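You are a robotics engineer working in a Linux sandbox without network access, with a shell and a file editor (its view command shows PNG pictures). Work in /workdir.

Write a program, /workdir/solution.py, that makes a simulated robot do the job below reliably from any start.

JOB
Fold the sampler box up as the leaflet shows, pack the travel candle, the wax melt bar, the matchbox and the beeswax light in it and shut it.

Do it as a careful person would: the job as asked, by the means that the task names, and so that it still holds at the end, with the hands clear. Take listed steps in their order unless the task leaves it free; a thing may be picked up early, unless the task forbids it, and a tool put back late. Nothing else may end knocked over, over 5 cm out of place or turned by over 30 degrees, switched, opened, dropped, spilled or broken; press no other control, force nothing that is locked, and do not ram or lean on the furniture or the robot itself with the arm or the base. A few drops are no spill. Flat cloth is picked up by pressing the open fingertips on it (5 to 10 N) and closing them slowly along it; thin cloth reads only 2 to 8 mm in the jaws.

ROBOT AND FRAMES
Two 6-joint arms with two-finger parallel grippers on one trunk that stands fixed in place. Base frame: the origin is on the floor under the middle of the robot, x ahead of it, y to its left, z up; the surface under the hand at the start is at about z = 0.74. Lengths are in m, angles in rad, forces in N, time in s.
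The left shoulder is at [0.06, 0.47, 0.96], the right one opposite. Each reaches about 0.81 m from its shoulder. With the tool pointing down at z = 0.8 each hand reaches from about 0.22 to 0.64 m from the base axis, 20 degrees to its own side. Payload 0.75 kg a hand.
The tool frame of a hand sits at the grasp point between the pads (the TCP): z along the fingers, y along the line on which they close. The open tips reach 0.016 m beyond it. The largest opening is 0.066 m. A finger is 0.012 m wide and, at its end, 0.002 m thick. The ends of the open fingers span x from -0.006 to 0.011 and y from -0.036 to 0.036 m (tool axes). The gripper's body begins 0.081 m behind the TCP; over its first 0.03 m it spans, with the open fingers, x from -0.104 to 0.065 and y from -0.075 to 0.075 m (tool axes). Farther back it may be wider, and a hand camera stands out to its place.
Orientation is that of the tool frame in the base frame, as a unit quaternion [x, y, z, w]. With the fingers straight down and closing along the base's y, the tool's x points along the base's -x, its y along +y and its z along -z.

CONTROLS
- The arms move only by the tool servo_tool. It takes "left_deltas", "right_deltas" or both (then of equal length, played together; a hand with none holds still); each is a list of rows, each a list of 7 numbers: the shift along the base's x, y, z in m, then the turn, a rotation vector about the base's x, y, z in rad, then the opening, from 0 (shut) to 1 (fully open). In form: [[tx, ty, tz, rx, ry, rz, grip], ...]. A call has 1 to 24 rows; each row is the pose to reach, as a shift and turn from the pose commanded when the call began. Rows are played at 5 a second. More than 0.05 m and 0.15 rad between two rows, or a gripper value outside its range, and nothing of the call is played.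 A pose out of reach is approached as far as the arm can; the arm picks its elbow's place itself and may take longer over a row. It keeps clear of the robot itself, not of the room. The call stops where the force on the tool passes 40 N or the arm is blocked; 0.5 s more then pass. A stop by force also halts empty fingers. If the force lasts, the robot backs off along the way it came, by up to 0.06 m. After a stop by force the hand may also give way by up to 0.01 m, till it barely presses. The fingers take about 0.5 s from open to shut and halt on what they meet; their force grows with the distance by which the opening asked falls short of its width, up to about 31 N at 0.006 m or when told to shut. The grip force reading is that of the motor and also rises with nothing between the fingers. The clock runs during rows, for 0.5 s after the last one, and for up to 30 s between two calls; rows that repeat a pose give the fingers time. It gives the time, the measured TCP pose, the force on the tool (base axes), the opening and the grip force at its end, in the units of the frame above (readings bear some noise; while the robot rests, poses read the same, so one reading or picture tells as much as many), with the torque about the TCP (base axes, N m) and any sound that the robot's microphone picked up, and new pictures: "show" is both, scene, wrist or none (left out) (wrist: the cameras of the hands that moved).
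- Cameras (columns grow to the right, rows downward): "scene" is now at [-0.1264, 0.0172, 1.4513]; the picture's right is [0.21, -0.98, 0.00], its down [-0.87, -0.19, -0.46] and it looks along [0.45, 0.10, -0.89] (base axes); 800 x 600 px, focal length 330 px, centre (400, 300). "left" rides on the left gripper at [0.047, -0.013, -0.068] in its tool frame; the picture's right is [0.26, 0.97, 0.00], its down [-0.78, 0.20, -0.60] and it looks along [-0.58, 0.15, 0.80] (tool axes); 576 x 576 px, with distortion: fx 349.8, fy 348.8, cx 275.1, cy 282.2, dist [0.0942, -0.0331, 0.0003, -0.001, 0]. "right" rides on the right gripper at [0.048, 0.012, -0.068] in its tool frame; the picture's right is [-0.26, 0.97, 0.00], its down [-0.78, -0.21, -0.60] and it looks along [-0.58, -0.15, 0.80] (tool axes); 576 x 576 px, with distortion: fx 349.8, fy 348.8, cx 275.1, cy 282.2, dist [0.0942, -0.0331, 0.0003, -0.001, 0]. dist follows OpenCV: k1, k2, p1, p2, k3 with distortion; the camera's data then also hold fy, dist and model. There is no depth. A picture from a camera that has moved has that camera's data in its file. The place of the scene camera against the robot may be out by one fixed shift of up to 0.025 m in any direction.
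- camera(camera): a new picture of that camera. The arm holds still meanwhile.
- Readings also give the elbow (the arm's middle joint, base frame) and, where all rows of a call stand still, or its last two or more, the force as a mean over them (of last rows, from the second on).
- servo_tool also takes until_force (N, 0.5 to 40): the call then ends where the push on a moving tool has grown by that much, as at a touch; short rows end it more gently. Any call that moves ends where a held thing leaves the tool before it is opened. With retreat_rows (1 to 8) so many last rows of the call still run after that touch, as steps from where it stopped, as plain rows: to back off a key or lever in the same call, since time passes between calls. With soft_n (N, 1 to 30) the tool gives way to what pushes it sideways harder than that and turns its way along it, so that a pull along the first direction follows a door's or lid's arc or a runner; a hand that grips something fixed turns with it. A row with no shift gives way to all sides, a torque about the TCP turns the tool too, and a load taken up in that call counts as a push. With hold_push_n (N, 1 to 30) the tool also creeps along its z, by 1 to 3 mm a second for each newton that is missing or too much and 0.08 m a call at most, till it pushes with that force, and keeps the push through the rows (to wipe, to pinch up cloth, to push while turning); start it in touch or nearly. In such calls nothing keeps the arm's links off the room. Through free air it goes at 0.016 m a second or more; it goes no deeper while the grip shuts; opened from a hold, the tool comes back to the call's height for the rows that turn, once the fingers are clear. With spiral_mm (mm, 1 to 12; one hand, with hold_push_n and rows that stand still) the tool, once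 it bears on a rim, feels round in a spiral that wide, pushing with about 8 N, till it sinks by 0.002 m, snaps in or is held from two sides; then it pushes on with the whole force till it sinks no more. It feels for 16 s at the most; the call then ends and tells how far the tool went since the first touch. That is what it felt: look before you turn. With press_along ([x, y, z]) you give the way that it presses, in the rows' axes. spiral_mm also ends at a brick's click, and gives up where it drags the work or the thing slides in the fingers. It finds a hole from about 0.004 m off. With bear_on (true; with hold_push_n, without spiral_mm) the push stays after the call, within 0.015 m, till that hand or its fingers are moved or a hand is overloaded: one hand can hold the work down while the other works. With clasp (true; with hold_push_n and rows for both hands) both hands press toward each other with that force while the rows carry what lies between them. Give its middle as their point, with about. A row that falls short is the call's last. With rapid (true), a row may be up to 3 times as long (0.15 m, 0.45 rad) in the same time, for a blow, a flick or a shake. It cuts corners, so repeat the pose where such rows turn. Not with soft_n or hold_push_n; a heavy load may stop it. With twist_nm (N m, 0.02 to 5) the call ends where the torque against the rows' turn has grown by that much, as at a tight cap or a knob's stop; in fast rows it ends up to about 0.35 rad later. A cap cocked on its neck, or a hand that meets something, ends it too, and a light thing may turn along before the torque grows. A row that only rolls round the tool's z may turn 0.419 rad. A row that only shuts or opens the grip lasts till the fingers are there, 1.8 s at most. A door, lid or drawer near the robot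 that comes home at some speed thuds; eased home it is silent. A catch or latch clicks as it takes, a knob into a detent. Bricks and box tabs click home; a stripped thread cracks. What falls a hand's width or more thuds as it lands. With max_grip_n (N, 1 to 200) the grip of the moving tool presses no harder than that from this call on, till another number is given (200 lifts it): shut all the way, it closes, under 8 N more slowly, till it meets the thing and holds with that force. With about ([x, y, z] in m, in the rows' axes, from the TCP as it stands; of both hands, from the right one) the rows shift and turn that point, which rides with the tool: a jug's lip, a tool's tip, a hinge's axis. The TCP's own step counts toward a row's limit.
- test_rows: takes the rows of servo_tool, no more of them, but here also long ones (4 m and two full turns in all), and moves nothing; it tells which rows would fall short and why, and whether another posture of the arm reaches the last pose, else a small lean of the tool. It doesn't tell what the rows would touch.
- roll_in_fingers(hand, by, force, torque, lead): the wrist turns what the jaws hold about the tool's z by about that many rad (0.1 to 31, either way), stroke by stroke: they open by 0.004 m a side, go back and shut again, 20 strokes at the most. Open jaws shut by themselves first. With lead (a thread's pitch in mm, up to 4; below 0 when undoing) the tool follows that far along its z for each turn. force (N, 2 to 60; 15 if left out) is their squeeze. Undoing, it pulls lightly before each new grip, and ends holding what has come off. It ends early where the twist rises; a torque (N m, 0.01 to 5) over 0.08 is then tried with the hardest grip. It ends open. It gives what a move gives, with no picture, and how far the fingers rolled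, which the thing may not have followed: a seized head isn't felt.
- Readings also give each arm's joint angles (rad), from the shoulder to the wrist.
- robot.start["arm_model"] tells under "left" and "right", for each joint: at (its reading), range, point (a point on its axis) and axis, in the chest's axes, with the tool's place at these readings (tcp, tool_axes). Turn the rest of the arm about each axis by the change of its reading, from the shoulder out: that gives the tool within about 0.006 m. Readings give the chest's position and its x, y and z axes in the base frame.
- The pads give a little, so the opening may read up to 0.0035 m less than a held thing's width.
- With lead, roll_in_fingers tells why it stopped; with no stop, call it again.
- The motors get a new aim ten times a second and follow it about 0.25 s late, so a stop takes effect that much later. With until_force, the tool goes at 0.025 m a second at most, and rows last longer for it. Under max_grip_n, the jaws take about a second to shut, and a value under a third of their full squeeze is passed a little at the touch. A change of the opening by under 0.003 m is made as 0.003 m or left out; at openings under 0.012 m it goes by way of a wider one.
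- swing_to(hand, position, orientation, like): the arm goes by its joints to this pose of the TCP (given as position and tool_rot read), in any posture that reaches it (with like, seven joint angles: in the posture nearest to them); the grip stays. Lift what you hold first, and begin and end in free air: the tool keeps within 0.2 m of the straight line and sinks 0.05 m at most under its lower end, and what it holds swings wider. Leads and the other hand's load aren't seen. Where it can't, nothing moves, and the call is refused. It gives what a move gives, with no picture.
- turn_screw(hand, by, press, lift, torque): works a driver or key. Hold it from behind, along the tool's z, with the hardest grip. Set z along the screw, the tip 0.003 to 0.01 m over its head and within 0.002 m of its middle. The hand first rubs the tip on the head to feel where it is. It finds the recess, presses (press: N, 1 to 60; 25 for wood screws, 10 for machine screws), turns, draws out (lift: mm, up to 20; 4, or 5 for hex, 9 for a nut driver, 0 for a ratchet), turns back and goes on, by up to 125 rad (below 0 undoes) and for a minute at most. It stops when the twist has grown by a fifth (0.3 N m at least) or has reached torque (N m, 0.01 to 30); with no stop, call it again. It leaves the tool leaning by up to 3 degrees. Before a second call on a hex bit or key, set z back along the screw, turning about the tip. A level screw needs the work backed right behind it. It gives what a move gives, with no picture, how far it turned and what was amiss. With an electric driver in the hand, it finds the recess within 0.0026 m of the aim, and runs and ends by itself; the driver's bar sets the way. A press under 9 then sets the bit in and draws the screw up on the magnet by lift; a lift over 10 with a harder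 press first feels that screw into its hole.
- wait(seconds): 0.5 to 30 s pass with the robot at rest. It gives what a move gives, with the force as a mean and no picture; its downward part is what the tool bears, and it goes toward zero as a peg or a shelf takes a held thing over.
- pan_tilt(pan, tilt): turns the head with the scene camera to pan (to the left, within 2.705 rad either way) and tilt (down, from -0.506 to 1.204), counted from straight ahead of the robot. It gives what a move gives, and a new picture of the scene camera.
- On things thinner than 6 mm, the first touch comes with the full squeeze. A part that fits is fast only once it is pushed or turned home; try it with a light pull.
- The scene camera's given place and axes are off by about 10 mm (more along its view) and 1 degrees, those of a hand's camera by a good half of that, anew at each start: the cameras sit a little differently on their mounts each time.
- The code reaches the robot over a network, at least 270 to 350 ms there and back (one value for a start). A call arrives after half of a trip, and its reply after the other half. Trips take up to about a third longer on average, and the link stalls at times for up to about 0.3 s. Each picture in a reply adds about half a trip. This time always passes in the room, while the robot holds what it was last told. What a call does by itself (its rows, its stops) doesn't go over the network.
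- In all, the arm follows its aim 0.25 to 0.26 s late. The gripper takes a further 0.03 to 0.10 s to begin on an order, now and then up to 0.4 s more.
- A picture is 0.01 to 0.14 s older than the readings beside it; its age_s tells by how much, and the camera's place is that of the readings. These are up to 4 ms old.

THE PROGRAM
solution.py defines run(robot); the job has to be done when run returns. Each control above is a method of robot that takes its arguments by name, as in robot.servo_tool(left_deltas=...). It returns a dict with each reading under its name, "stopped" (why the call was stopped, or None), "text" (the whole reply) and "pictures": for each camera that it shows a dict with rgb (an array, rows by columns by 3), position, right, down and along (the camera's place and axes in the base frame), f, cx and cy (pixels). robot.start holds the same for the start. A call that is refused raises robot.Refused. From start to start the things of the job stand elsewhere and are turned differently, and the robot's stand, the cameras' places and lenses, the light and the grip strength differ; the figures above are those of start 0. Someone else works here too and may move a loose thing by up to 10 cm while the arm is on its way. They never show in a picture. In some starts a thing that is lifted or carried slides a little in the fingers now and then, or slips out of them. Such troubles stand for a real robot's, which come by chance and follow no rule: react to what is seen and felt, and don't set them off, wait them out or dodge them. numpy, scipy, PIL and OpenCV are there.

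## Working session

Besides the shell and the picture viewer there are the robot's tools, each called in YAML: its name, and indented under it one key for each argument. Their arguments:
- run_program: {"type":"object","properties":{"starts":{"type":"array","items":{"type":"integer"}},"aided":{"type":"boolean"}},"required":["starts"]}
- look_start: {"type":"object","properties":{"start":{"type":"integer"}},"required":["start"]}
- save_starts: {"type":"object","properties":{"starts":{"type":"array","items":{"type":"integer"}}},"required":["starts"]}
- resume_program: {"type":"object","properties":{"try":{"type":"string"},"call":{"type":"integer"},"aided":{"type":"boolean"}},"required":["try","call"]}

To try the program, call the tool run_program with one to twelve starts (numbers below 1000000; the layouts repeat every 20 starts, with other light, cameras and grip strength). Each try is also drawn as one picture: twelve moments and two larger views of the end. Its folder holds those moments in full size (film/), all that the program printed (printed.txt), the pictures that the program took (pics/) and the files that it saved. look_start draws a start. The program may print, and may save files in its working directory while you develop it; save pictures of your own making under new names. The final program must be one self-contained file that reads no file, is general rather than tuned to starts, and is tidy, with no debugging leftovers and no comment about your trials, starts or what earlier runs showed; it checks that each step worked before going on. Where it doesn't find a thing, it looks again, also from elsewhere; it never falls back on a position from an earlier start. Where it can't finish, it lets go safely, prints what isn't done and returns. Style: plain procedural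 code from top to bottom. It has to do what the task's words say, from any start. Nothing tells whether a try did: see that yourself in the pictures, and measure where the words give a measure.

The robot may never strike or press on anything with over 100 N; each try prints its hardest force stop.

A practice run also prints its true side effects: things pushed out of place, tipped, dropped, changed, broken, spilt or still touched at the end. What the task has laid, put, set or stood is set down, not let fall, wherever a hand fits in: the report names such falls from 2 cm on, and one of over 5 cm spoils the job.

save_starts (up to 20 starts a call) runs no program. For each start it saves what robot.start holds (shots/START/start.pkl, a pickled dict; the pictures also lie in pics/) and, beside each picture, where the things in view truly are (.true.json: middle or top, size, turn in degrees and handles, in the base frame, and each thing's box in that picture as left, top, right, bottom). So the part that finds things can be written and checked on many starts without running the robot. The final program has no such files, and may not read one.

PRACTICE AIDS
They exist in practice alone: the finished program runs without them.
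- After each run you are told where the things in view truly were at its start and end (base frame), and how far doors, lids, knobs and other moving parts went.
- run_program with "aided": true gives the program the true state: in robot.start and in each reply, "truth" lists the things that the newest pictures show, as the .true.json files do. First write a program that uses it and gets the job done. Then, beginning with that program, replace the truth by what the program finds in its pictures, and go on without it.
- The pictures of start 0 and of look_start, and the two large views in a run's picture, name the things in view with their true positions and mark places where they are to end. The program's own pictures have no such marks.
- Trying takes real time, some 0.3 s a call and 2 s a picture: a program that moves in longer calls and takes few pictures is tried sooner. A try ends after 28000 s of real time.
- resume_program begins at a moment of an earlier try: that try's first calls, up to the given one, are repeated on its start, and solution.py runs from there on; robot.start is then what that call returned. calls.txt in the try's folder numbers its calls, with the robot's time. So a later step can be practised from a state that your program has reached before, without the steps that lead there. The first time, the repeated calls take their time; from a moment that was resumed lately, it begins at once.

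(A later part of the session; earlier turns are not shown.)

```bash
cd /workdir; sed -n 520,1080p dev/main.py
```

```text
    return np.array([frames[name][0] for name in NAMES]), np.array([frames[name][1] for name in NAMES])


def hidden(eye, points, own, frames):
    """Which points lie behind another panel."""
    covered = np.zeros(len(points), bool)
    for index, name in enumerate(NAMES):
        a, b = (eye - frames[1][index]) @ frames[0][index], (points - frames[1][index]) @ frames[0][index]
        face = CARD if a[2] > CARD / 2 else 0.0
        k = (face - a[2]) / (b[:, 2] - a[2] + 1e-12)
        hit = a[:2] + k[:, None] * (b[:, :2] - a[:2])
        outline = cv2.convexHull(PANELS[name]["outline"].astype(np.float32))[:, 0]
        sides = unit(np.roll(outline, -1, 0) - outline)
        depth = (sides[:, 0] * (hit[:, 1:] - outline[:, 1]) - sides[:, 1] * (hit[:, :1] - outline[:, 0])).min(1)
        covered |= (own != index) & (k > 0) & (np.abs(b[:, 2] - face) > 0.001) & (k < 1) & (depth > -0.001)
    return covered


def visible_edges(view, angles, panels=None):
    """The edges that a view should show. The fluted cut faces, which run along y in the blank, count as dark lines."""
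    panel, hinge, flat, along = [part if panels is None else part[np.isin(EDGES[0], panels)] for part in EDGES]
    frames = fold(angles)
    outward = np.cross(along, UP)
    sight = np.einsum("nij,ni->nj", frames[0][panel], view["p"] - frames[1][panel]) - flat
    distance, face = np.linalg.norm(sight, axis=1), np.sign(sight[:, 2])
    bend = np.where(hinge < 0, 0.0, np.array([angles.get(name, 0.0) for name in NAMES])[hinge])
    width = (hinge < 0) * (sight * outward).sum(1) / distance ** 2 * CARD * view["focal"][0]
    cut, fluted, broad = width > 0.8, np.abs(along[:, 1]) > 0.6, np.abs(sight[:, 2]) > 0.1 * distance
    line = cut & fluted & (width > 2.5)
    inset = np.where(face > 0, np.tan(np.radians(np.clip(bend, 0, 110)) / 2), 0)
    depth = np.where(line, 0, np.where(cut & ~fluted, -face, face))
    flat = flat + (UP * depth[:, None] - outward * inset[:, None]) * CARD / 2
    outward = np.where(cut[:, None], -face[:, None] * UP, outward)
    points, along, outward = [np.einsum("nij,nj->ni", frames[0][panel], part) for part in (flat, along, outward)]
    points = points + frames[1][panel]
    pixels, normal = normals(view, points, along, outward)
    keep = ((hinge < 0) | (bend > 25)) & (broad | cut) & np.all((pixels > 4) & (pixels < np.array(view["grey"].shape[::-1]) - 5), 1)
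    keep &= ((points - view["p"]) @ view["R"][:, 2] > 0.02) & (sample(view["arm"], pixels, 1.0) < 0.5)
    keep[keep] = ~hidden(view["p"], points[keep], panel[keep], frames)
    edges = dict(panel=panel, flat=flat, pixel=pixels, normal=normal, crease=hinge >= 0, dark=cut & fluted, line=line * width)
    return {key: value[keep] for key, value in edges.items()}


def edge_score(view, edges, offsets):
    """How much the picture looks like each edge, at some offsets across it."""
    normal, width = edges["normal"][:, None], edges["line"][:, None, None]
    pixels = edges["pixel"][:, None] + normal * offsets[:, None]
    step = sample(view["light"], pixels - normal, 4.5) - sample(view["light"], pixels + normal, 4.5)
    warm = sample(view["warm"], pixels - 2 * normal)
    score = np.where(edges["dark"][:, None], step, np.abs(step)) + 1.35 * np.maximum(warm - sample(view["warm"], pixels + 2 * normal), 0)
    run = normal[..., ::-1] * [1, -1] * width
    middle, *sides = [np.mean([sample(view["light"], pixels + across * normal + k * run, 4.5) for k in (-0.6, -0.3, 0, 0.3, 0.6)], 0)
                      for across in (0, 0.5 * width + 1, -0.5 * width - 1)]
    ridge = 0.7 * np.minimum(*sides) + 0.3 * np.maximum(*sides) - middle
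    score = np.where(width[..., 0] > 0, ridge * (sample(view["warm"], pixels) > 0.12), score * (warm > 0.18))
    return score * (sample(view["arm"], pixels + normal, 1.0) < 0.5)


def fit_box(view, known, free, start, slack, reaches, panels=None):
    """Fit the view's pose and some hinge angles to the card's edges.

    Returns the correction of the view (turn about the tool, shift), the angles, and each panel's edge points: found, expected."""
    prior = np.r_[0.01, 0.01, 0.01 + 3 * slack[1], slack[1], slack[1], slack[0], [10.0] * len(free)]

    def unpack(x):
        return corrected(view, x), {**known, **{name: known.get(name, 0.0) + change for name, change in zip(free, x[6:])}}

    x = np.r_[start[:6], np.zeros(len(free))]
    for reach in reaches:
        edges = visible_edges(*unpack(x), panels)
        panel, normal = edges["panel"], edges["normal"]
        if len(panel) < 12:
            return x, dict(known), np.zeros((len(NAMES), 2))
        offsets = np.arange(-reach - 1, reach + 1.1, 0.5)
        offset, height = peak(edge_score(view, edges, offsets), offsets, reach)
        found = edges["pixel"] + normal * offset[:, None]
        weight = np.clip((height - 0.05) / 0.15, 0, 1) * np.where(edges["crease"], 0.4, 1.0)

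        def misfit(x):
            moved, angles = unpack(x)
            R, t = fold(angles)
            return ((project(moved, np.einsum("nij,nj->ni", R[panel], edges["flat"]) + t[panel]) - found) * normal).sum(1)

        for _ in range(4):
            error = misfit(x)
            jac = np.stack([(misfit(x + d) - error) / 0.01 for d in np.diag(prior) * 0.01], 1)
            w = weight / (1 + (error / (0.3 * reach)) ** 2) / (0.6 * reach) ** 2
            x = x - prior * np.linalg.solve(jac.T @ (jac * w[:, None]) + np.eye(len(x)), jac.T @ (w * error) + x / prior)
    hit = (weight > 0) & (np.abs(misfit(x)) < 1.2 + 0.15 * edges["line"])
    counts = [np.bincount(panel, use * np.where(edges["crease"], 0.3, 1.0), len(NAMES)) for use in (hit, hit | ~edges["crease"])]
    return x, unpack(x)[1], np.stack(counts, 1)


def family(names):
    """Indices of these panels and of all that hang on them."""
    found = []
    for index, name in enumerate(NAMES):
        if name in names or (index and NAMES.index(PANELS[name]["parent"]) in found):
            found.append(index)
    return found


def prism(outline, bottom, top):
    return np.array([(*point, z) for point in outline for z in (bottom, top)])


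def panel_corners(angles):
    return [prism(PANELS[name]["outline"], 0, CARD) @ R.T + t for name, R, t in zip(NAMES, *fold(angles))]


def agreement(view, card, angles, panels):
    """How well some panels explain the picture: their edges, and the card's colour in their silhouette."""
    edges = visible_edges(view, angles, panels)
    found = np.clip((edge_score(view, edges, np.arange(-2.0, 2.1)).max(1, initial=0) - 0.05) / 0.15, 0, 1)
    covered = np.zeros(card.shape, np.uint8)
    for corners in panel_corners(angles):
        if ((corners - view["p"]) @ view["R"][:, 2]).min() > 0.02:
            cv2.fillConvexPoly(covered, cv2.convexHull(np.round(4 * project(view, corners) - 6).astype(np.int32)), 1, shift=4)
    return ((found - 0.3) * np.where(edges["crease"], 0.4, 1.0)).sum() + 0.15 * card[covered > 0].sum()


def scan_angles(view, angles, unknown):
    """The angles of some hinges, each within a range, that explain the picture best."""
    card = cv2.resize(likeness(view, "box").astype(np.float32), None, fx=0.25, fy=0.25, interpolation=cv2.INTER_AREA)
    angles = dict(angles)
    chains = [[name for name in unknown if NAMES.index(name) in family([root])] for root in unknown]
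    for chain in [chain for chain in chains if not any(set(chain) < set(other) for other in chains)]:
        def vote(trial):
            return agreement(view, card, {**angles, **dict(zip(chain, trial))}, family(chain))

        step = (2.0, 5.0, 9.0)[len(chain) - 1]
        trials = sorted(product(*[np.arange(unknown[name][0], unknown[name][1] + 0.1, step) for name in chain]), key=vote)[-4:]
        while step > 2:
            step /= 2
            trials = [max(trial + step * np.array(list(product((-1, 0, 1), repeat=len(chain)))), key=vote) for trial in trials]
        angles.update(zip(chain, max(trials, key=vote)))
    return angles


def share_found(counts):
    return counts[:, 0].sum() / max(counts[:, 1].sum(), 30)


def read_box(hand, view, unknown=None, free=(), first=False):
    """Correct the box's place and angles and the hand's pose from a view; tells whether it shows them well enough.

    Unknown gives the range to search for hinges that may stand anywhere; free names those that are roughly known."""
    unknown = unknown or {}
    slack, reaches = ((0.015, 0.015), (30, 22, 15, 10, 6, 4, 3, 2)) if first else ((0.004, 0.01), (24, 16, 10, 6, 4, 3, 2))
    x, angles, counts = fit_box(view, S["angles"], (), np.zeros(6), slack, reaches, np.setdiff1d(range(len(NAMES)), family(unknown)))
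    free = list(unknown) + list(free)
    if free:
        x, angles, counts = fit_box(view, scan_angles(corrected(view, x), angles, unknown), free, x, slack, (8, 5, 3, 2))
    if share_found(counts) < 0.5 or any(counts[family([name]), 0].sum() < 8 for name in unknown):
        return False
    twist, move_by = x[:3] * [1, 1, 0], x[3:6] * UP
    S["box"] = np.r_[view["tcp"][:2] + rot(-x[2] * UP)[:2, :2] @ (S["box"][:2] - view["tcp"][:2] - x[3:5]), S["box"][2] - x[2]]
    S["angles"], S["shift"][hand], S["twist"][hand] = angles, S["shift"][hand] + move_by, rot(twist) @ S["twist"][hand]
    return True


# ---------------------------------------------------------------- finding things

def ring(corners, radius):
    angles = 2 * np.pi * (np.arange(corners) + 0.5) / corners
    return radius * np.c_[np.cos(angles), np.sin(angles)]


# Shape is the part that shows the colour; grips are the ways to close the fingers, as turn from its x axis and width.
ITEMS = {
    "wax melt bar": dict(shape=prism(ring(4, 2 ** 0.5) * [0.0375, 0.021], 0, 0.019), radius=0.043, period=180, grips=[(90, 0.042)]),
    "matchbox": dict(shape=prism(ring(4, 2 ** 0.5) * [0.0265, 0.018], 0, 0.017), radius=0.032, period=180, grips=[(90, 0.036), (0, 0.053)]),
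    "travel candle": dict(shape=prism(ring(16, 0.0235), 0.021, 0.021), radius=0.027, period=1, grips=[(a, 0.054) for a in range(0, 180, 15)]),
    "beeswax light": dict(shape=prism(ring(6, 0.023), 0, 0.018), radius=0.023, period=60, grips=[(a, 0.040) for a in (0, 60, 120)]),
}


def shadow(view, parts, place):
    """Where convex parts, standing at a place (x, y, turn), hide the table's plane from a camera."""
    outlines = []
    for part in parts:
        points = part @ rot(place[2] * UP).T + [*place[:2], TABLE] - view["p"]
        outlines.append((view["p"] + points * ((TABLE - view["p"][2]) / np.minimum(points[:, 2:], -0.02)))[:, :2])
    return outlines


def paint(outlines, centre, half, step):
    image = np.zeros((2 * half + 1,) * 2, np.uint8)
    for outline in outlines:
        corners = np.round(16 * ((outline - centre[:2]) / step + half)).astype(np.int32)[:, ::-1]
        cv2.fillConvexPoly(image, cv2.convexHull(np.ascontiguousarray(corners)), 1, shift=4)
    return image


def locate(view, name, parts, guess, reach, turns, step):
    """The place near a guess at which a shape matches a colour best, and how well (1 at most)."""
    size = int(max(np.abs(outline - guess[:2]).max() for a in turns for outline in shadow(view, parts, guess + a * UP)) / step) + 7
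    margin = int(reach / step)
    flat, best = flatten(view, likeness(view, name), guess, size + margin, step), (-1.0, guess)
    for angle in turns:
        inside = paint(shadow(view, parts, guess + angle * UP), guess, size, step)
        border = cv2.dilate(inside, np.ones((3, 3)), iterations=5) - inside
        votes = cv2.matchTemplate(flat, (0.6 * inside / inside.sum() - 0.4 * border / border.sum()).astype(np.float32), cv2.TM_CCORR)
        at = np.unravel_index(votes.argmax(), votes.shape)
        best = max(best, (votes[at], guess + np.r_[(np.array(at) - margin) * step, angle]), key=lambda entry: entry[0])
    return best[1], best[0]


def find_item(view, name, guess, reach):
    """An item's place and turn in a picture, or None."""
    item = ITEMS[name]
    place = locate(view, name, [item["shape"]], guess, reach, np.radians(np.arange(0, item["period"], 30)), 0.003)[0]
    for turns in (np.arange(0, item["period"], 12), np.arange(-9, 10, 3) if item["period"] > 1 else [0]):
        place, score = locate(view, name, [item["shape"]], place, 0.012, np.radians(turns), 0.0012)
    return place if score > 0.5 else None


def box_parts():
    """The panels as they are folded, in the box frame."""
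    origin, axes = box_frame()
    return [(corners - origin) @ axes for corners in panel_corners(S["angles"])]


def find_box(view, guess, reach, turn_by):
    """The box's place and turn in a picture, and how well it matches."""
    parts = box_parts()
    place = locate(view, "box", parts, guess, reach, np.radians(np.arange(-turn_by, turn_by + 1, 4)), 0.006)[0]
    return locate(view, "box", parts, place, 0.02, np.radians(np.arange(-3, 3.1, 1)), 0.0025)


def look(hand, unknown=None, free=(), first=False):
    """Read the box with a hand's camera, searching the picture where it is not as expected; tells whether it was seen."""
    view, before = hand_view(hand), S["box"]
    if not first and read_box(hand, view, unknown, free):
        return True
    S["box"] = find_box(view, before, 0.12, 16)[0]
    if read_box(hand, view, unknown, free, first):
        return True
    S["box"] = before
    return False


# Maps of the table have square cells about a point ahead of the robot.
MAP_CENTRE, MAP_HALF, MAP_STEP = np.array([0.5, 0.0]), 170, 0.004


def on_map(layer, points):
    cells = np.clip(np.round((np.asarray(points)[..., :2] - MAP_CENTRE) / MAP_STEP).astype(int) + MAP_HALF, 0, 2 * MAP_HALF)
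    return layer[cells[..., 0], cells[..., 1]]


def footprint(parts, places):
    """A map of what convex parts cover at some places."""
    return paint([(part @ rot(place[2] * UP).T)[:, :2] + place[:2] for place in places for part in parts], MAP_CENTRE, MAP_HALF, MAP_STEP)


def clearance(blocked):
    """A map of the distance to the nearest blocked cell."""
    return MAP_STEP * cv2.distanceTransform((blocked == 0).astype(np.uint8), cv2.DIST_L2, 5)


def map_room(view):
    """A map of the distance to the table's edges and to everything on it that has no part in the job."""
    ours = footprint(box_parts(), [S["box"]])
    for name, place in S["items"].items():
        ours |= footprint([ring(12, ITEMS[name]["radius"] + 0.012) @ np.eye(2, 3)], [place])
    bare = (flatten(view, likeness(view, "table"), MAP_CENTRE, MAP_HALF, MAP_STEP) > 0).astype(np.uint8)
    bare = cv2.morphologyEx(bare | cv2.dilate(ours, np.ones((5, 5))), cv2.MORPH_CLOSE, np.ones((3, 3)))
    return clearance(1 - bare)


# ---------------------------------------------------------------- moves in the box frame

X, Y = np.array([1.0, 0.0, 0.0]), np.array([0.0, 1.0, 0.0])


def slant(toward_x, toward_y, camera_side):
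    """Tool orientation with the fingers pointing down, leaning by so many degrees toward x and y."""
    return tool([np.tan(np.radians(toward_x)), np.tan(np.radians(toward_y)), -1], camera_side)


def lean(heading, degrees):
    """Tool orientation with both fingertips level, leaning toward a heading (degrees from x) and the camera on the other side."""
    way = np.array([np.cos(np.radians(heading)), np.sin(np.radians(heading)), 0])
    return tool(polar(way, degrees - 90), -way)


def tip_corners(opening):
    half = opening * OPENING / 2
    return np.array([(x, s * y, 0.016) for x in (-0.002, 0.0079) for y in (half, half + 0.0021) for s in (1, -1)])


def at(point, R, opening=0.0, lead=None):
    """Tool pose with the fingertips over a point of the box frame and their lowest corner at its height.

    With lead, the low corner that lies farthest that way takes the place of the tips' middle."""
    corners = tip_corners(opening) @ R.T
    offset = corners.mean(0) if lead is None else corners[(corners @ (lead - UP)).argmax()].copy()
    offset[2] = corners[:, 2].min()
    origin, axes = box_frame()
    return origin + axes @ (point - offset), axes @ R


def spot(name, point, angles):
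    """Where a point of the flat blank lies in the box frame once the hinges are turned."""
    origin, axes = box_frame()
    R, t = fold({**S["angles"], **angles})
    return (R[NAMES.index(name)] @ point + t[NAMES.index(name)] - origin) @ axes


def outward(name):
    """The way from a panel's hinge to its free edge in the flat blank."""
    return np.cross(UP, PANELS[name]["axis"])


def polar(out, degrees):
    a = np.radians(degrees)
    return out * np.cos(a) + UP * np.sin(a)


def swing(hand, a, b):
    """Poses on the straight way from a to b, with the wrist rolling the way that its range allows."""
    def upright(z):
        return rot(np.cross(-UP, z) / np.sinc(np.arccos(min(1.0, -z[2])) / np.pi))

    def heading(p, R):
        inward, x = shoulder(hand) - p, upright(R[:, 2]).T @ R[:, 0]
        bearing = np.arctan2(-inward[1], -inward[0]) + np.pi
        return bearing + wrap(np.arctan2(x[1], x[0]) - bearing)

    first, last, path = heading(*a), heading(*b), []
    n = 1 + int(max(np.linalg.norm(b[0] - a[0]) / 0.03, np.hypot(last - first, np.linalg.norm(b[1][:, 2] - a[1][:, 2])) / 0.12))
    for k in np.arange(1, n + 1) / n:
        R = upright(unit(a[1][:, 2] + k * (b[1][:, 2] - a[1][:, 2]))) @ rot((first + k * (last - first) - np.pi) * UP) @ DOWN
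        path.append((a[0] + k * (b[0] - a[0]), R))
    return path


def travel(hand, where, opening=None, height=0.11):
    """Go to a pose by way of a height that clears the card."""
    start = goal(hand)
    over_start, over_end = [(np.r_[p[:2], max(p[2], TABLE + height)], R) for p, R in (start, where[:2])]
    rise = between(start, over_start) if over_start[0][2] - start[0][2] > 1e-3 else []
    rest = swing(hand, over_start, over_end) + (between(over_end, where) if over_end[0][2] - where[0][2] > 1e-3 else [])
    drive({hand: rise + [point + (S["grip"][hand] if opening is None else opening,) for point in rest]})


def push(hand, stroke, **options):
    """Play poses, each with the force (box frame) that the hand is to exert there; a holding hand pushes back."""
    axes = box_frame()[1]
    paths = {hand: [pushing(hand, where, axes @ force) for where, force in stroke]}
    for other, (held, down) in S["holding"].items():
        paths[other] = []
        for where, force in stroke:
            back = -0.65 * axes @ (force * [1, 1, 0])
            paths[other].append(pushing(other, held, back - down * UP, np.cross(where[0] - held[0], back) * UP))
    drive(paths, touch=True, **options)


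def watch(hand, point, R, unknown=None, free=(), opening=1.0, height=0.11):
    """Look at the box with the fingertips at a point of its frame, and from farther back where it is not seen."""
    before = S["box"]
    for back in (0.0, 0.04, 0.02):
        travel(hand, at(point - back * R[:, 2], R), opening, height)
        if look(hand, unknown, free):
            break
    else:
        raise Failed("the box is not seen")
    if np.linalg.norm(S["box"][:2] - before[:2]) > 0.03:
        raise Failed("the box has moved")


def hold(hand, point, R, force=14.0, opening=1.0):
    """Press a flat panel on the table with the fingertips."""
    watch(hand, point + 0.08 * UP, R, opening=opening)
    settle(hand, at(point + 0.004 * UP, R, opening))
    push(hand, [(at(point, R, opening), 0 * UP), (at(point, R, opening), -force * UP)])
    S["holding"] = {hand: (at(point, R, opening), force)}


def let_go(way=0.04 * UP):
    """Lift the holding hand off the card and draw it away (box frame)."""
    holding, S["holding"] = S["holding"], {}
    for hand in holding:
        p, R = pose(hand)
        drive({hand: [(p, R), (p + 0.02 * UP, R), (p + box_frame()[1] @ way, R)]})


def withdraw(hand, way):
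    """Take the push off a hand and draw it away (box frame)."""
    p, R = pose(hand)
    push(hand, [((p + box_frame()[1] @ way * share, R), 0 * UP) for share in (0, 0.4, 1)])
    anchor(hand, S["side"][hand])


def pad(point, R, opening, out):
    """Tool pose with the low corner of the outer finger's pad at a point of the box frame."""
    way = np.sign(R[:, 1] @ out) * R[:, 1]
    corner = R @ [0.0079 if R[2, 0] < 0 else -0.002, 0, 0.016] + way * opening * OPENING / 2
    origin, axes = box_frame()
    return origin + axes @ (point - corner), axes @ R, opening


def pry(hand, name, edge, R, end, over=20.0, narrow=0.5, squeeze=6.5):
    """Crease flat card: press a fingertip against a panel's cut edge and carry the edge up briskly by friction.

    End gives the angles that the hinges are to reach."""
    out, start = outward(name), {hinge: S["angles"].get(hinge, 0.0) for hinge in end}
    height = spot(name, edge, {})[2]

    def tip(share, gap=0.0, above=0.0):
        angles = {hinge: start[hinge] + share * (end[hinge] - start[hinge]) for hinge in end}
        slope = sum(angles.values())
        turned = np.interp(slope, (12, 50), (0, over))
        bite = np.interp(slope, (55, 90), (np.clip(height, 0, 0.008), 0.016))
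        point = spot(name, edge, angles) - bite * polar(out, 82 + turned) + gap * out + above * UP
        where = pad(point, turn(PANELS[name]["axis"], turned) @ R, np.interp(slope, (40, 70), (1, narrow)), out)
        return where, -np.interp(slope, (32, 70), (squeeze, 2)) * out

    down = 6 * UP * (height < 0.008)
    travel(hand, tip(0, 0.007, 0.02)[0][:2], 1, 0.11)
    settle(hand, tip(0, 0.007, 0.004)[0][:2])
    stroke = [(tip(0, 0.007)[0], 0 * UP)]
    stroke += [(tip(0, gap)[0], -share * squeeze * out - down) for gap, share in ((0.007, 0), (0.004, 0.2), (0, 0.6), (0, 1))]
    push(hand, stroke)
    if down.any():
        p, R1 = pose(hand)
        error = (p + tip_corners(1) @ R1.T)[:, 2].min() - TABLE
        S["shift"][hand] = S["shift"][hand] - min(error, 0.004) * (error > -0.0045) * UP
    rows = 2 + int(np.linalg.norm(spot(name, edge, end) - spot(name, edge, {})) / 0.012)
    stroke = [(tip(0)[0], -squeeze * out - 0.4 * down)] + [tip(share) for share in np.linspace(0, 1, rows + 1)[1:] ** 1.4]
    push(hand, stroke)
    withdraw(hand, 0.05 * UP + 0.015 * out)


def sweep(hand, name, edge, R, end, press=2.0, dwell=6.0):
    """Push a lifted panel over with the shut fingers and keep it there till the crease has set."""
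    out, start = outward(name), S["angles"][name]
    face = 111.5 - np.degrees(np.arctan2(-R[:, 2] @ out, -R[2, 2]))

    def tip(angle, gap=0.0):
        point = spot(name, edge, {name: angle}) - np.interp(angle, (60, 100), (0.016, 0.01)) * polar(out, max(angle, face)) + gap * out
        return at(np.r_[point[:2], max(point[2], 0.002)], R, 0, -out)

    travel(hand, tip(start, 0.012), 0, 0.08)
    settle(hand, tip(start, 0.005), 0.002)
    stroke = [(tip(angle), 1.5 * k * polar(out, angle + 90)) for k, angle in zip(np.linspace(0, 1, 12), np.linspace(start, end, 12))]
    push(hand, stroke + [(tip(end), stroke[-1][1] - k * press * UP) for k in (0.3, 0.6, 1)])
    call("wait", seconds=dwell)
    push(hand, [(tip(end), 0 * UP), (tip(end - 15), 0 * UP)])
    withdraw(hand, 0.06 * polar(out, 55))


def swing_ear(hand, name, end):
    """Take an ear of a raised side between the fingers and turn it inward about its hinge."""
    s, start = name[1], S["angles"].get(name, 0.0)
    along, rest = -1 if name[0] == "front ear" else 1, S["angles"]["side", s]

    def grip(angle, wall=89.0, height=0.0):
        R, t = [part[NAMES.index(name)] for part in fold({**S["angles"], name: angle, ("side", s): wall})]
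        return R @ [s * (0.126 + height), along * (EAR_Y + 0.04), CARD / 2] + t, tool(-s * R[:, 0], along * R[:, 1])

    travel(hand, grip(start, rest, 0.035), 0.4, 0.085)
    settle(hand, grip(start, rest, 0.03), 0.0015)
    drive({hand: [grip(start, rest, 0.015), grip(start, rest), grip(start, rest) + (0,), grip(start), grip(start)]}, touch=True, max_grip_n=10)
    push(hand, [(grip(angle), 0 * UP) for angle in np.linspace(start, end, 21)])
    call("wait", seconds=3)
    back = 0.6 * end - 2
    push(hand, [(grip(angle), 0 * UP) for angle in np.linspace(end, back, 6)])
    drive({hand: [grip(back) + (0.3,)] * 3 + [grip(back, height=z) for z in (0.025, 0.05)]}, max_grip_n=200)


def way_to(target):
    """The shift and turn from the box's place to another."""
    return np.r_[target[:2] - S["box"][:2], wrap(target[2] - S["box"][2])]


def shares(change):
    return np.linspace(0, 1, 3 + int(np.abs(change * [1, 1, 0.2]).max() / 0.012))[1:]


def drag(hand, point, R, target, force=6.0):
    """Slide the blank under the open fingertips to a place on the table."""
    settle(hand, at(point + 0.004 * UP, R, 1))
    push(hand, [(at(point, R, 1), -share * force * UP) for share in (0, 1, 1)])
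    (p0, R0), start, sent = pose(hand), S["box"], np.zeros(3)
    for _ in range(3):
        change, path = way_to(target), []
        for share in shares(change):
            S["box"] = start + sent + share * change
            path.append(pushing(hand, at(point, R, 1), -force * UP))
        sent = sent + change
        drive({hand: path}, touch=True)
        p1, R1 = pose(hand)
        yaw = rotvec(R1 @ R0.T)[2]
        S["box"] = np.r_[p1[:2] - rot(yaw * UP)[:2, :2] @ (p0[:2] - start[:2]), start[2] + yaw]
        if np.abs(way_to(target) * [1, 1, 0.2]).max() < 0.005:
            break
    p, R = pose(hand)
    drive({hand: [(p, R), (p + 0.03 * UP, R)]})


def raise_front(hand):
    """Push the lifted strip upright with the shut fingers and fold its end over the ears."""
    front, top = S["angles"]["front"], S["angles"].get("top", 0.0) + S["angles"].get("inner", 0.0)

    def behind(reach, front, top, inner=0.0, gap=0.002):
        point = spot("inner", np.array([0, -0.1376 - reach, -gap]), {"front": front, "top": top, "inner": inner})
        return pad(point, slant(0, np.interp(front + top, (90, 170), (50, 15)), S["near"] * X), 0, -Y)

    travel(hand, behind(0.055, front, top, gap=0.025)[:2], 0)
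    settle(hand, behind(0.04, front, top, gap=0.018)[:2], 0.002)
    stroke = [(behind(0.028, front, top, gap=0.012), 0 * UP)]
    for share in np.linspace(0, 1, 8):
        angles = front + share * (90 - front), top + min(8, 40 * share)
        stroke.append((behind(0.026 - 0.01 * share, *angles), 2.5 * polar(-Y, sum(angles) + 90)))
    push(hand, stroke)
    push(hand, [(behind(np.interp(angle, (30, 90), (0.016, 0.022)), 90, angle), 2 * Y + 3 * polar(Y, -angle)) for angle in np.linspace(top + 8, 90, 6)])
    push(hand, [(behind(0.024 + 0.00025 * inner, 90, 97, inner), 2.5 * Y - 5 * UP) for inner in (5, 15, 25, 35, 45)])
    call("wait", seconds=3)
    withdraw(hand, mm(0, -30, 55))


def roll(hand):
    """Hold the front wall up with one finger and bring the inner wall down against the ears with the other."""
    start = S["angles"]["front"]

    def behind(front, gap=0.0):
        return pad(spot("front", np.array([0, 0.015 - WALL_TOP, -gap]), {"front": front}), slant(0, 50, S["near"] * X), 1, -Y)

    def astride(lean_by, y, z):
        angle = np.radians(lean_by)
        width = (y + 0.083) / np.cos(angle) if lean_by >= 0 else (y + 0.083) * np.cos(angle) + (z - 0.051) * np.sin(angle)
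        return pad(np.array([0, y, z]), slant(0, lean_by, S["near"] * X), max(0, width / OPENING), Y)

    def go(keys, force, **options):
        push(hand, [(astride(lean_by, y / 1000, z / 1000), force) for lean_by, y, z in keys], **options)

    travel(hand, behind(start, 0.015)[:2], 1)
    settle(hand, behind(start, 0.008)[:2], 0.002)
    push(hand, [(behind(front), 4 * k * Y) for k, front in zip(np.linspace(0, 1, 7), np.linspace(start, 90, 7))])
    go([(42, -40, 66), (33, -37, 54), (24, -36, 43)], 3 * Y - UP)
    go([(14, -39, 32), (6, -42, 21)], 2 * Y - 2 * UP)
    go([(6, -42, 21)], -2 * UP)
    let_go(mm(0, 60, 90))
    go([(-2, -45, 12), (-6, -48, 6)], -3 * UP)
    go([(-6, -48, 6)] * 2, 0 * UP)
    go([(-6, -56, 7), (-6, -64, 8)], 0 * UP)
    go([(-6, -72, 8), (-5, -80, 8), (-5, -83, 8), (-5, -83, 8)], 0 * UP)
    go([(-2, -83, 7), (2, -83, 6), (2, -83, 6)], -6 * UP)
    go([(2, -83, 6)] * 5, -8 * UP, max_grip_n=5)
    p, R = pose(hand)
    push(hand, [((p, R, opening), 0 * UP) for opening in (0.2, 0.25, 0.3, 0.3)], max_grip_n=200)
    withdraw(hand, 0.07 * UP)


def seat(hand):
    """Press the rolled wall down so that its tabs are fully home."""
    R = slant(0, 0, -Y)
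    travel(hand, at(mm(0, -76, 70), R), 0)
    settle(hand, at(mm(0, -76, 58), R))
```

```bash
cd /workdir; sed -n 1080,1420p dev/main.py
```

```text
    settle(hand, at(mm(0, -76, 58), R))
    push(hand, [(at(mm(0, -76, 52), R), -force * UP) for force in (0, 4, 8, 12, 12, 12)])
    withdraw(hand, 0.04 * UP)


def fork(name, point, angles, camera_side, back=0.0):
    """Tool pose with a point of a panel between the pads and the fingers pointing at its hinge."""
    R, t = [part[NAMES.index(name)] for part in fold({**S["angles"], **angles})]
    out = outward(name)
    return R @ (point + back * out + CARD / 2 * UP) + t, tool(-R @ out, box_frame()[1] @ camera_side)


def clamp(hand, name, point, camera_side, tilt=0.0, force=0.0):
    """Grip a standing wall from above, leaning along it, and bear down on it."""
    p, R = fork(name, point, {}, camera_side)
    R = turn(R[:, 1], tilt) @ R
    travel(hand, (p + 0.045 * UP, R), 0.5)
    settle(hand, (p + 0.036 * UP, R), 0.0015)
    drive({hand: [(p + z * UP, R) for z in (0.02, 0.01, 0)]})
    shut_fingers(hand, 22)
    if force:
        push(hand, [((p, R), -share * force * UP) for share in (0, 0.5, 1)])
        S["holding"] = {hand: ((p, R), force)}


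def unclamp(hand):
    S["holding"] = {}
    p, R = pose(hand)
    drive({hand: [(p, R)] + [(p, R, 0.45)] * 3 + [(p + z * UP, R) for z in (0.02, 0.045)]}, max_grip_n=200)


def carry(hand, name, point, camera_side, target):
    """Grip a standing wall from above and slide the box to a place on the table."""
    clamp(hand, name, point, camera_side)
    start, change, path = S["box"], way_to(target), []
    for share in shares(change):
        S["box"] = start + share * change
        path.append(fork(name, point, {}, camera_side))
    drive({hand: path})
    unclamp(hand)


def lift_lid(hand, end=66.0):
    """Take the lid by its flap and bend the back wall up, pulling so that the lid stays straight."""
    start, flap = S["angles"].get("back", 0.0), S["angles"]["flap"]

    def grip(angle, back=0.0):
        angles = {"back": angle, "flap": flap}
        return fork("flap", np.array([0, 0.308, 0]), angles, S["near"] * X, back)

    travel(hand, grip(start, 0.04), 0.5)
    settle(hand, grip(start, 0.034), 0.0015)
    drive({hand: [grip(start, 0.02), grip(start, 0.01), grip(start)]})
    shut_fingers(hand, 15)
    push(hand, [(grip(angle), min(2.5, angle / 2) * polar(Y, angle)) for angle in np.linspace(start, end, 14)])
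    call("wait", seconds=3)
    rest = 0.5 * end
    push(hand, [(grip(angle), 0 * UP) for angle in np.linspace(end, rest, 6)])
    drive({hand: [grip(rest) + (0.5,)] * 3 + [grip(rest, 0.025), grip(rest, 0.05)]}, max_grip_n=200)


def lid_tip(angle, gap=0.0):
    """Pose of the shut fingers behind the lid's end, for the sum of the back wall's and the lid's angles."""
    angles = {"back": min(angle, 89.0), "lid": max(angle - 89.0, 0.0)}
    R = slant(0, np.interp(angle, (70, 160), (-55, -38)), Y)
    face = 110.0 - np.degrees(np.arctan2(-R[1, 2], -R[2, 2]))
    point = spot("lid", np.array([0, FLAP_Y, 0]), angles) - np.interp(angle, (120, 170), (0.035, 0.045)) * polar(Y, max(angle, face)) + gap * Y
    return at(point, R, 0, -Y)


# ---------------------------------------------------------------- the things to pack

# Where each thing goes: how far from the box's middle away from the robot and to its left.
SLOTS = {"wax melt bar": (0.031, -0.031), "matchbox": (-0.042, 0.033), "travel candle": (-0.042, -0.024), "beeswax light": (0.040, 0.029)}
GRASP_Z, CARRY_Z = 0.021, 0.081


def side_of(hand):
    return 1 if hand == "left" else -1


def hand_for(name):
    return "left" if S["items"][name][1] > 0.03 else "right"


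def park(*hands, height=0.146):
    for hand in hands:
        k = side_of(hand)
        travel(hand, (np.array([0.41, 0.27 * k, TABLE + height]), slant(0, -10 * k, Y * k)), 1, height - 0.036)


def make_way(*hands):
    """Park those of some hands that are over the middle of the table."""
    park(*[hand for hand in hands if goal(hand)[0][1] * side_of(hand) < 0.25])


def step_aside():
    """Raise both hands out of the scene camera's way."""
    paths = {}
    for hand in HANDS:
        p, R = goal(hand)
        above = (np.r_[p[:2], max(p[2], TABLE + 0.13)], R)
        paths[hand] = between((p, R), above) + swing(hand, above, (np.array([0.33, 0.44 * side_of(hand), TABLE + 0.27]), DOWN))
    drive(paths)


def survey(view, names):
    """Find things on the table, first in a view of the scene camera and then with the head turned to either side."""
    missing = list(names)
    for pan in (None, -0.45, 0.45, 0.0):
        if pan is not None:
            call("pan_tilt", pan=pan, tilt=HEAD_TILT)
            view = scene_view()
        for name in list(missing):
            place = find_item(view, name, np.r_[MAP_CENTRE, 0], 0.62)
            if place is not None:
                S["items"][name] = place
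                missing.remove(name)
        if pan is None and not missing:
            return
    if missing:
        raise Failed(f"the {missing[0]} is not seen")


def grasps(hand, name, place):
    """Ways to take a thing, the handiest first: tool orientation, width, and the turn that it is off by."""
    centre, options = np.r_[place[:2], TABLE + GRASP_Z], []
    others = [(S["items"][other][:2], ITEMS[other]["radius"]) for other in S["items"] if other != name]
    inward, pivot = unit(np.r_[shoulder(hand)[:2] - place[:2], 0]), S["arm"][hand]["point"][1]
    for (angle, width), skew, flip in product(ITEMS[name]["grips"], (0, 12, -12, 24, -24), (0, 180)):
        if skew and width > 0.045:
            continue
        level = turn(UP, np.degrees(place[2]) + angle + skew + flip - 90) @ DOWN
        tips = [centre[:2] + s * (width / 2 + 0.012) * level[:2, 1] for s in (1, -1)]
        cost = abs(skew) / 6 + 0.4 * (1 - level[:, 0] @ inward) + 3 * (width > ITEMS[name]["grips"][0][1])
        cost += 6 * sum(np.linalg.norm(tip - other) < radius + 0.006 for tip in tips for other, radius in others)
        for tilt, sideways in product((0, 12, -12, 24, -24, 35, -35), (0, 10, -10)):
            R = level @ turn(Y, tilt) @ turn(X, sideways)
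            if np.linalg.norm(centre - 0.2 * R[:, 2] - pivot) < 0.59:
                body = centre + np.array([[-0.14, 0, -0.12], [0, 0.09, -0.09], [0, -0.09, -0.09], [0.075, 0, -0.09]]) @ R.T
                crowded = ((body[:, 0] > 0.58) & (on_map(S["room"], body) < 0.01)).sum()
                options.append((cost + abs(tilt) / 8 + abs(sideways) / 2 + 5 * crowded, R, width, skew))
    return [option[1:] for option in sorted(options, key=lambda option: option[0])]


def choose_grasp(hand, name, place):
    """The handiest grasp that the arm reaches without straightening its wrist."""
    start, centre = goal(hand), np.r_[place[:2], TABLE + GRASP_Z]
    for grasp in grasps(hand, name, place)[:25]:
        above = (centre - 0.1 * grasp[0][:, 2], grasp[0])
        try:
            steps = plan(hand, swing(hand, start, above) + between(above, (centre, grasp[0])))
        except Failed:
            continue
        if min(abs(step[1][4]) for step in steps[-5:]) > 0.2:
            return grasp
    raise Failed(f"the {name} is out of reach")


def spy(hand, name, reach):
    """Look for a thing near where it was with a hand's camera; tells how far off it is, or None."""
    last = S["items"][name]
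    place = find_item(hand_view(hand), name, last, reach)
    if place is None:
        return None
    place[2] = last[2] + wrap(place[2] - last[2], np.radians(ITEMS[name]["period"])) * (ITEMS[name]["period"] > 1)
    S["items"][name] = place
    return np.linalg.norm((place - last) * [1, 1, 0.03])


def holds(hand, width):
    return abs(S["reply"][hand + "_width"] + 0.0015 - width) < 0.006


def pick(hand, name):
    """Close in on a thing by sight and grip it."""
    height = 0.1
    for _ in range(6):
        R, width, skew = choose_grasp(hand, name, S["items"][name])
        centre = np.r_[S["items"][name][:2], TABLE + GRASP_Z]
        if height > 0.05:
            travel(hand, (centre - height * R[:, 2], R), 1)
        else:
            drive({hand: swing(hand, goal(hand), (centre - height * R[:, 2], R))})
        off = spy(hand, name, 0.14 if height > 0.05 else 0.03)
        if off is None and height > 0.05:
            raise Failed(f"the {name} is not where it was")
        if off is not None and height < 0.05 and off < 0.012:
            break
        height = 0.1 if off is None or off > 0.04 else 0.04
    else:
        raise Failed(f"the {name} is not seen clearly")
    centre = np.r_[S["items"][name][:2], TABLE + GRASP_Z + 0.012 * abs(R[2, 1])]
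    settle(hand, (centre - 0.036 * R[:, 2], R), 0.002)
    opening = min(1.0, (width + (0.012 if skew else 0.022)) / OPENING)
    drive({hand: [(centre - back * R[:, 2], R, opening) for back in (0.036, 0.024, 0.012, 0, 0)]})
    shut_fingers(hand, 14)
    if not holds(hand, width):
        raise Failed(f"the {name} is not gripped")
    S["load"] = dict(hand=hand, name=name, R=R, width=width)


def release(hand, wider):
    """Open the fingers a little where they are and lift them clear."""
    (p, R), opening = pose(hand), min(1.0, (S["reply"][hand + "_width"] + wider) / OPENING)
    drive({hand: [(p, R, opening)] * 3 + [(p + z * UP, R) for z in (0.015, 0.035, 0.06) if p[2] < TABLE + 0.2]}, max_grip_n=200)


def check_load():
    if not holds(S["load"]["hand"], S["load"]["width"]):
        name, S["load"] = S["load"]["name"], None
        raise Failed(f"the {name} has slipped from the fingers")


def set_down(p, R):
    """Lower the held thing till it stands, and let go of it."""
    hand, name = S["load"]["hand"], S["load"]["name"]
    drive({hand: between(goal(hand), (p + 0.012 * UP, R), 0.02)}, touch=True)
    drive({hand: [(p + z * UP, R) for z in (0.012, 0.006, 0.001, -0.004, -0.004)]}, touch=True)
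    check_load()
    if pose(hand)[0][2] > p[2] + 0.009:
        raise Failed(f"something is in the {name}'s way")
    S["load"], S["items"][name] = None, np.r_[p[:2], S["items"][name][2]]
    release(hand, 0.0105)


def free_spot(hand, name, nearest, farthest):
    """The next place where a thing is in nothing's way, within some distances from a hand's shoulder."""
    spots = np.array(list(product(np.arange(0.28, 0.62, 0.01), side_of(hand) * np.arange(0.1, 0.66, 0.01))))
    gaps = [on_map(S["room"], spots) + 0.01, on_map(S["busy"], spots) - 0.005]
    gaps += [np.linalg.norm(spots - place[:2], axis=1) - ITEMS[other]["radius"] - 0.005 for other, place in S["items"].items() if other != name]
    tight = np.maximum(0.025 + ITEMS[name]["radius"] - np.array(gaps), 0).sum(0)
    reach = np.linalg.norm(spots - shoulder(hand)[:2], axis=1)
    awkward = np.abs(reach - np.clip(reach, nearest, farthest))
    return spots[(np.linalg.norm(spots - S["items"][name][:2], axis=1) + 30 * (tight + awkward)).argmin()]


def put_aside():
    """Stand the held thing on a free spot, turned so that it is easy to take again."""
    hand, name, R = S["load"]["hand"], S["load"]["name"], S["load"]["R"]
    leaning = R[2, 2] > -0.995
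    p = np.r_[free_spot(hand, name, *((0.55, 0.575) if leaning else (0.28, 0.55))), TABLE + GRASP_Z + 0.012 * abs(R[2, 1])]
    away, facing = p - shoulder(hand), R[:, 2] if leaning else -R[:, 0]
    change = np.arctan2(away[1], away[0]) - np.arctan2(facing[1], facing[0])
    R = rot(change * UP) @ R
    S["items"][name][2] += change
    height = CARRY_Z if S["angles"] else 0.055
    travel(hand, (np.r_[p[:2], TABLE + height], R), None, height)
    set_down(p, R)


def slot(name, height):
    """The tool's pose over a thing's place in the box."""
    origin, axes = box_frame()
    return origin + axes @ [-S["near"] * SLOTS[name][0], -S["near"] * SLOTS[name][1], height], axes @ slant(0, 0, S["near"] * X)


def is_packed(name):
    origin, axes = box_frame()
    return np.all(np.abs((S["items"][name][:2] - origin[:2]) @ axes[:2, :2]) < (0.073, 0.063))


# ---------------------------------------------------------------- the job

HEAD_TILT = 1.0
# Where the box stands for each part of the work: ahead of the robot, and toward the hand at its front wall.
SIDES_AT, FRONT_AT, WINGS_AT, PACKING_AT = (0.415, 0.075), (0.415, -0.025), (0.405, 0.135), (0.39, 0.0)


def roles():
    """The hand at the front wall, the hand at the lid, and the way along the box's x toward the robot."""
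    return HANDS[S["near"] < 0], HANDS[S["near"] > 0], S["near"]


def station(place):
    return np.array([place[0], place[1] * S["near"], np.pi * (S["near"] > 0)])


def angle_of(name):
    return S["angles"].get(name, 0.0)


def scene_box():
    """A view of the scene camera with the hands out of its way, and the box's place in it."""
    step_aside()
    for _ in range(2):
        view = scene_view()
        place, score = find_box(view, S["box"], 0.15, 40) if S["angles"] else find_box(view, np.array([0.43, 0, 0]), 0.3, 180)
        if score > 0.4:
            return view, place
    raise Failed("the box is not seen")


def find_blank():
    """Find the flat blank, and set both hands and the scene camera right by it."""
    S["scene"] = np.zeros(6)
    call("pan_tilt", pan=0.0, tilt=HEAD_TILT)
    S["box"] = first = scene_box()[1]
    S["near"] = 1 if np.cos(first[2]) < 0 else -1
    seen = []
    for hand, way in zip(roles(), (-1, 1)):
        for height in (0.145, 0.11, 0.18):
            p, R = at(np.array([0, way * 0.195, height]), slant(0, 0, way * Y))
            away = (p - shoulder(hand)) * [1, 1, 0]
            travel(hand, (p - unit(away) * max(np.linalg.norm(away) - 0.54, 0), R), 1)
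            if look(hand, first=True):
                break
        else:
            raise Failed(f"the {hand} camera does not show the blank")
        origin, axes = box_frame()
        seen.append(((pose(hand)[0] - origin) @ axes, pose(hand)[0], S["box"][2]))
    view, second = scene_box()
    if np.abs((second - first) * [1, 1, 0.2]).max() > 0.012:
        raise Failed("the blank has moved")
    local, measured, yaws = [np.array(part) for part in zip(*seen)]
    yaw = np.arctan2(*(measured[1] - measured[0])[1::-1]) - np.arctan2(*(local[1] - local[0])[1::-1])
    offsets = (measured - local @ rot(yaw * UP).T) * [1, 1, 0]
    S["box"] = np.r_[offsets.mean(0)[:2], yaw]
    for hand, offset, own_yaw in zip(roles(), offsets, yaws):
        S["shift"][hand] = S["shift"][hand] + offsets.mean(0) - offset
        S["twist"][hand] = rot(wrap(yaw - own_yaw) * UP) @ S["twist"][hand]
    S["scene"] = fit_box(view, {}, (), np.r_[0, 0, 0, S["box"][:2] - second[:2], 0], (0.015, 0.02), (8, 6, 4, 3, 2, 2))[0]
    view = corrected(view, S["scene"])
    survey(view, ITEMS)
    S["room"] = map_room(view)
    change = way_to(station(SIDES_AT))
    S["busy"] = clearance(footprint(box_parts(), [S["box"] + share * change for share in shares(change)] + [station(FRONT_AT)]))


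def clear_away(name):
    """Move a thing aside where it lies in the way of the folding."""
    if on_map(S["busy"], S["items"][name]) < ITEMS[name]["radius"] + 0.012:
        hand = hand_for(name)
        pick(hand, name)
        put_aside()
        if spy(hand, name, 0.05) is None:
            raise Failed(f"the {name} is not where it was put")


def bring(place):
    """Slide the box to where the next step is within reach of both hands."""
```

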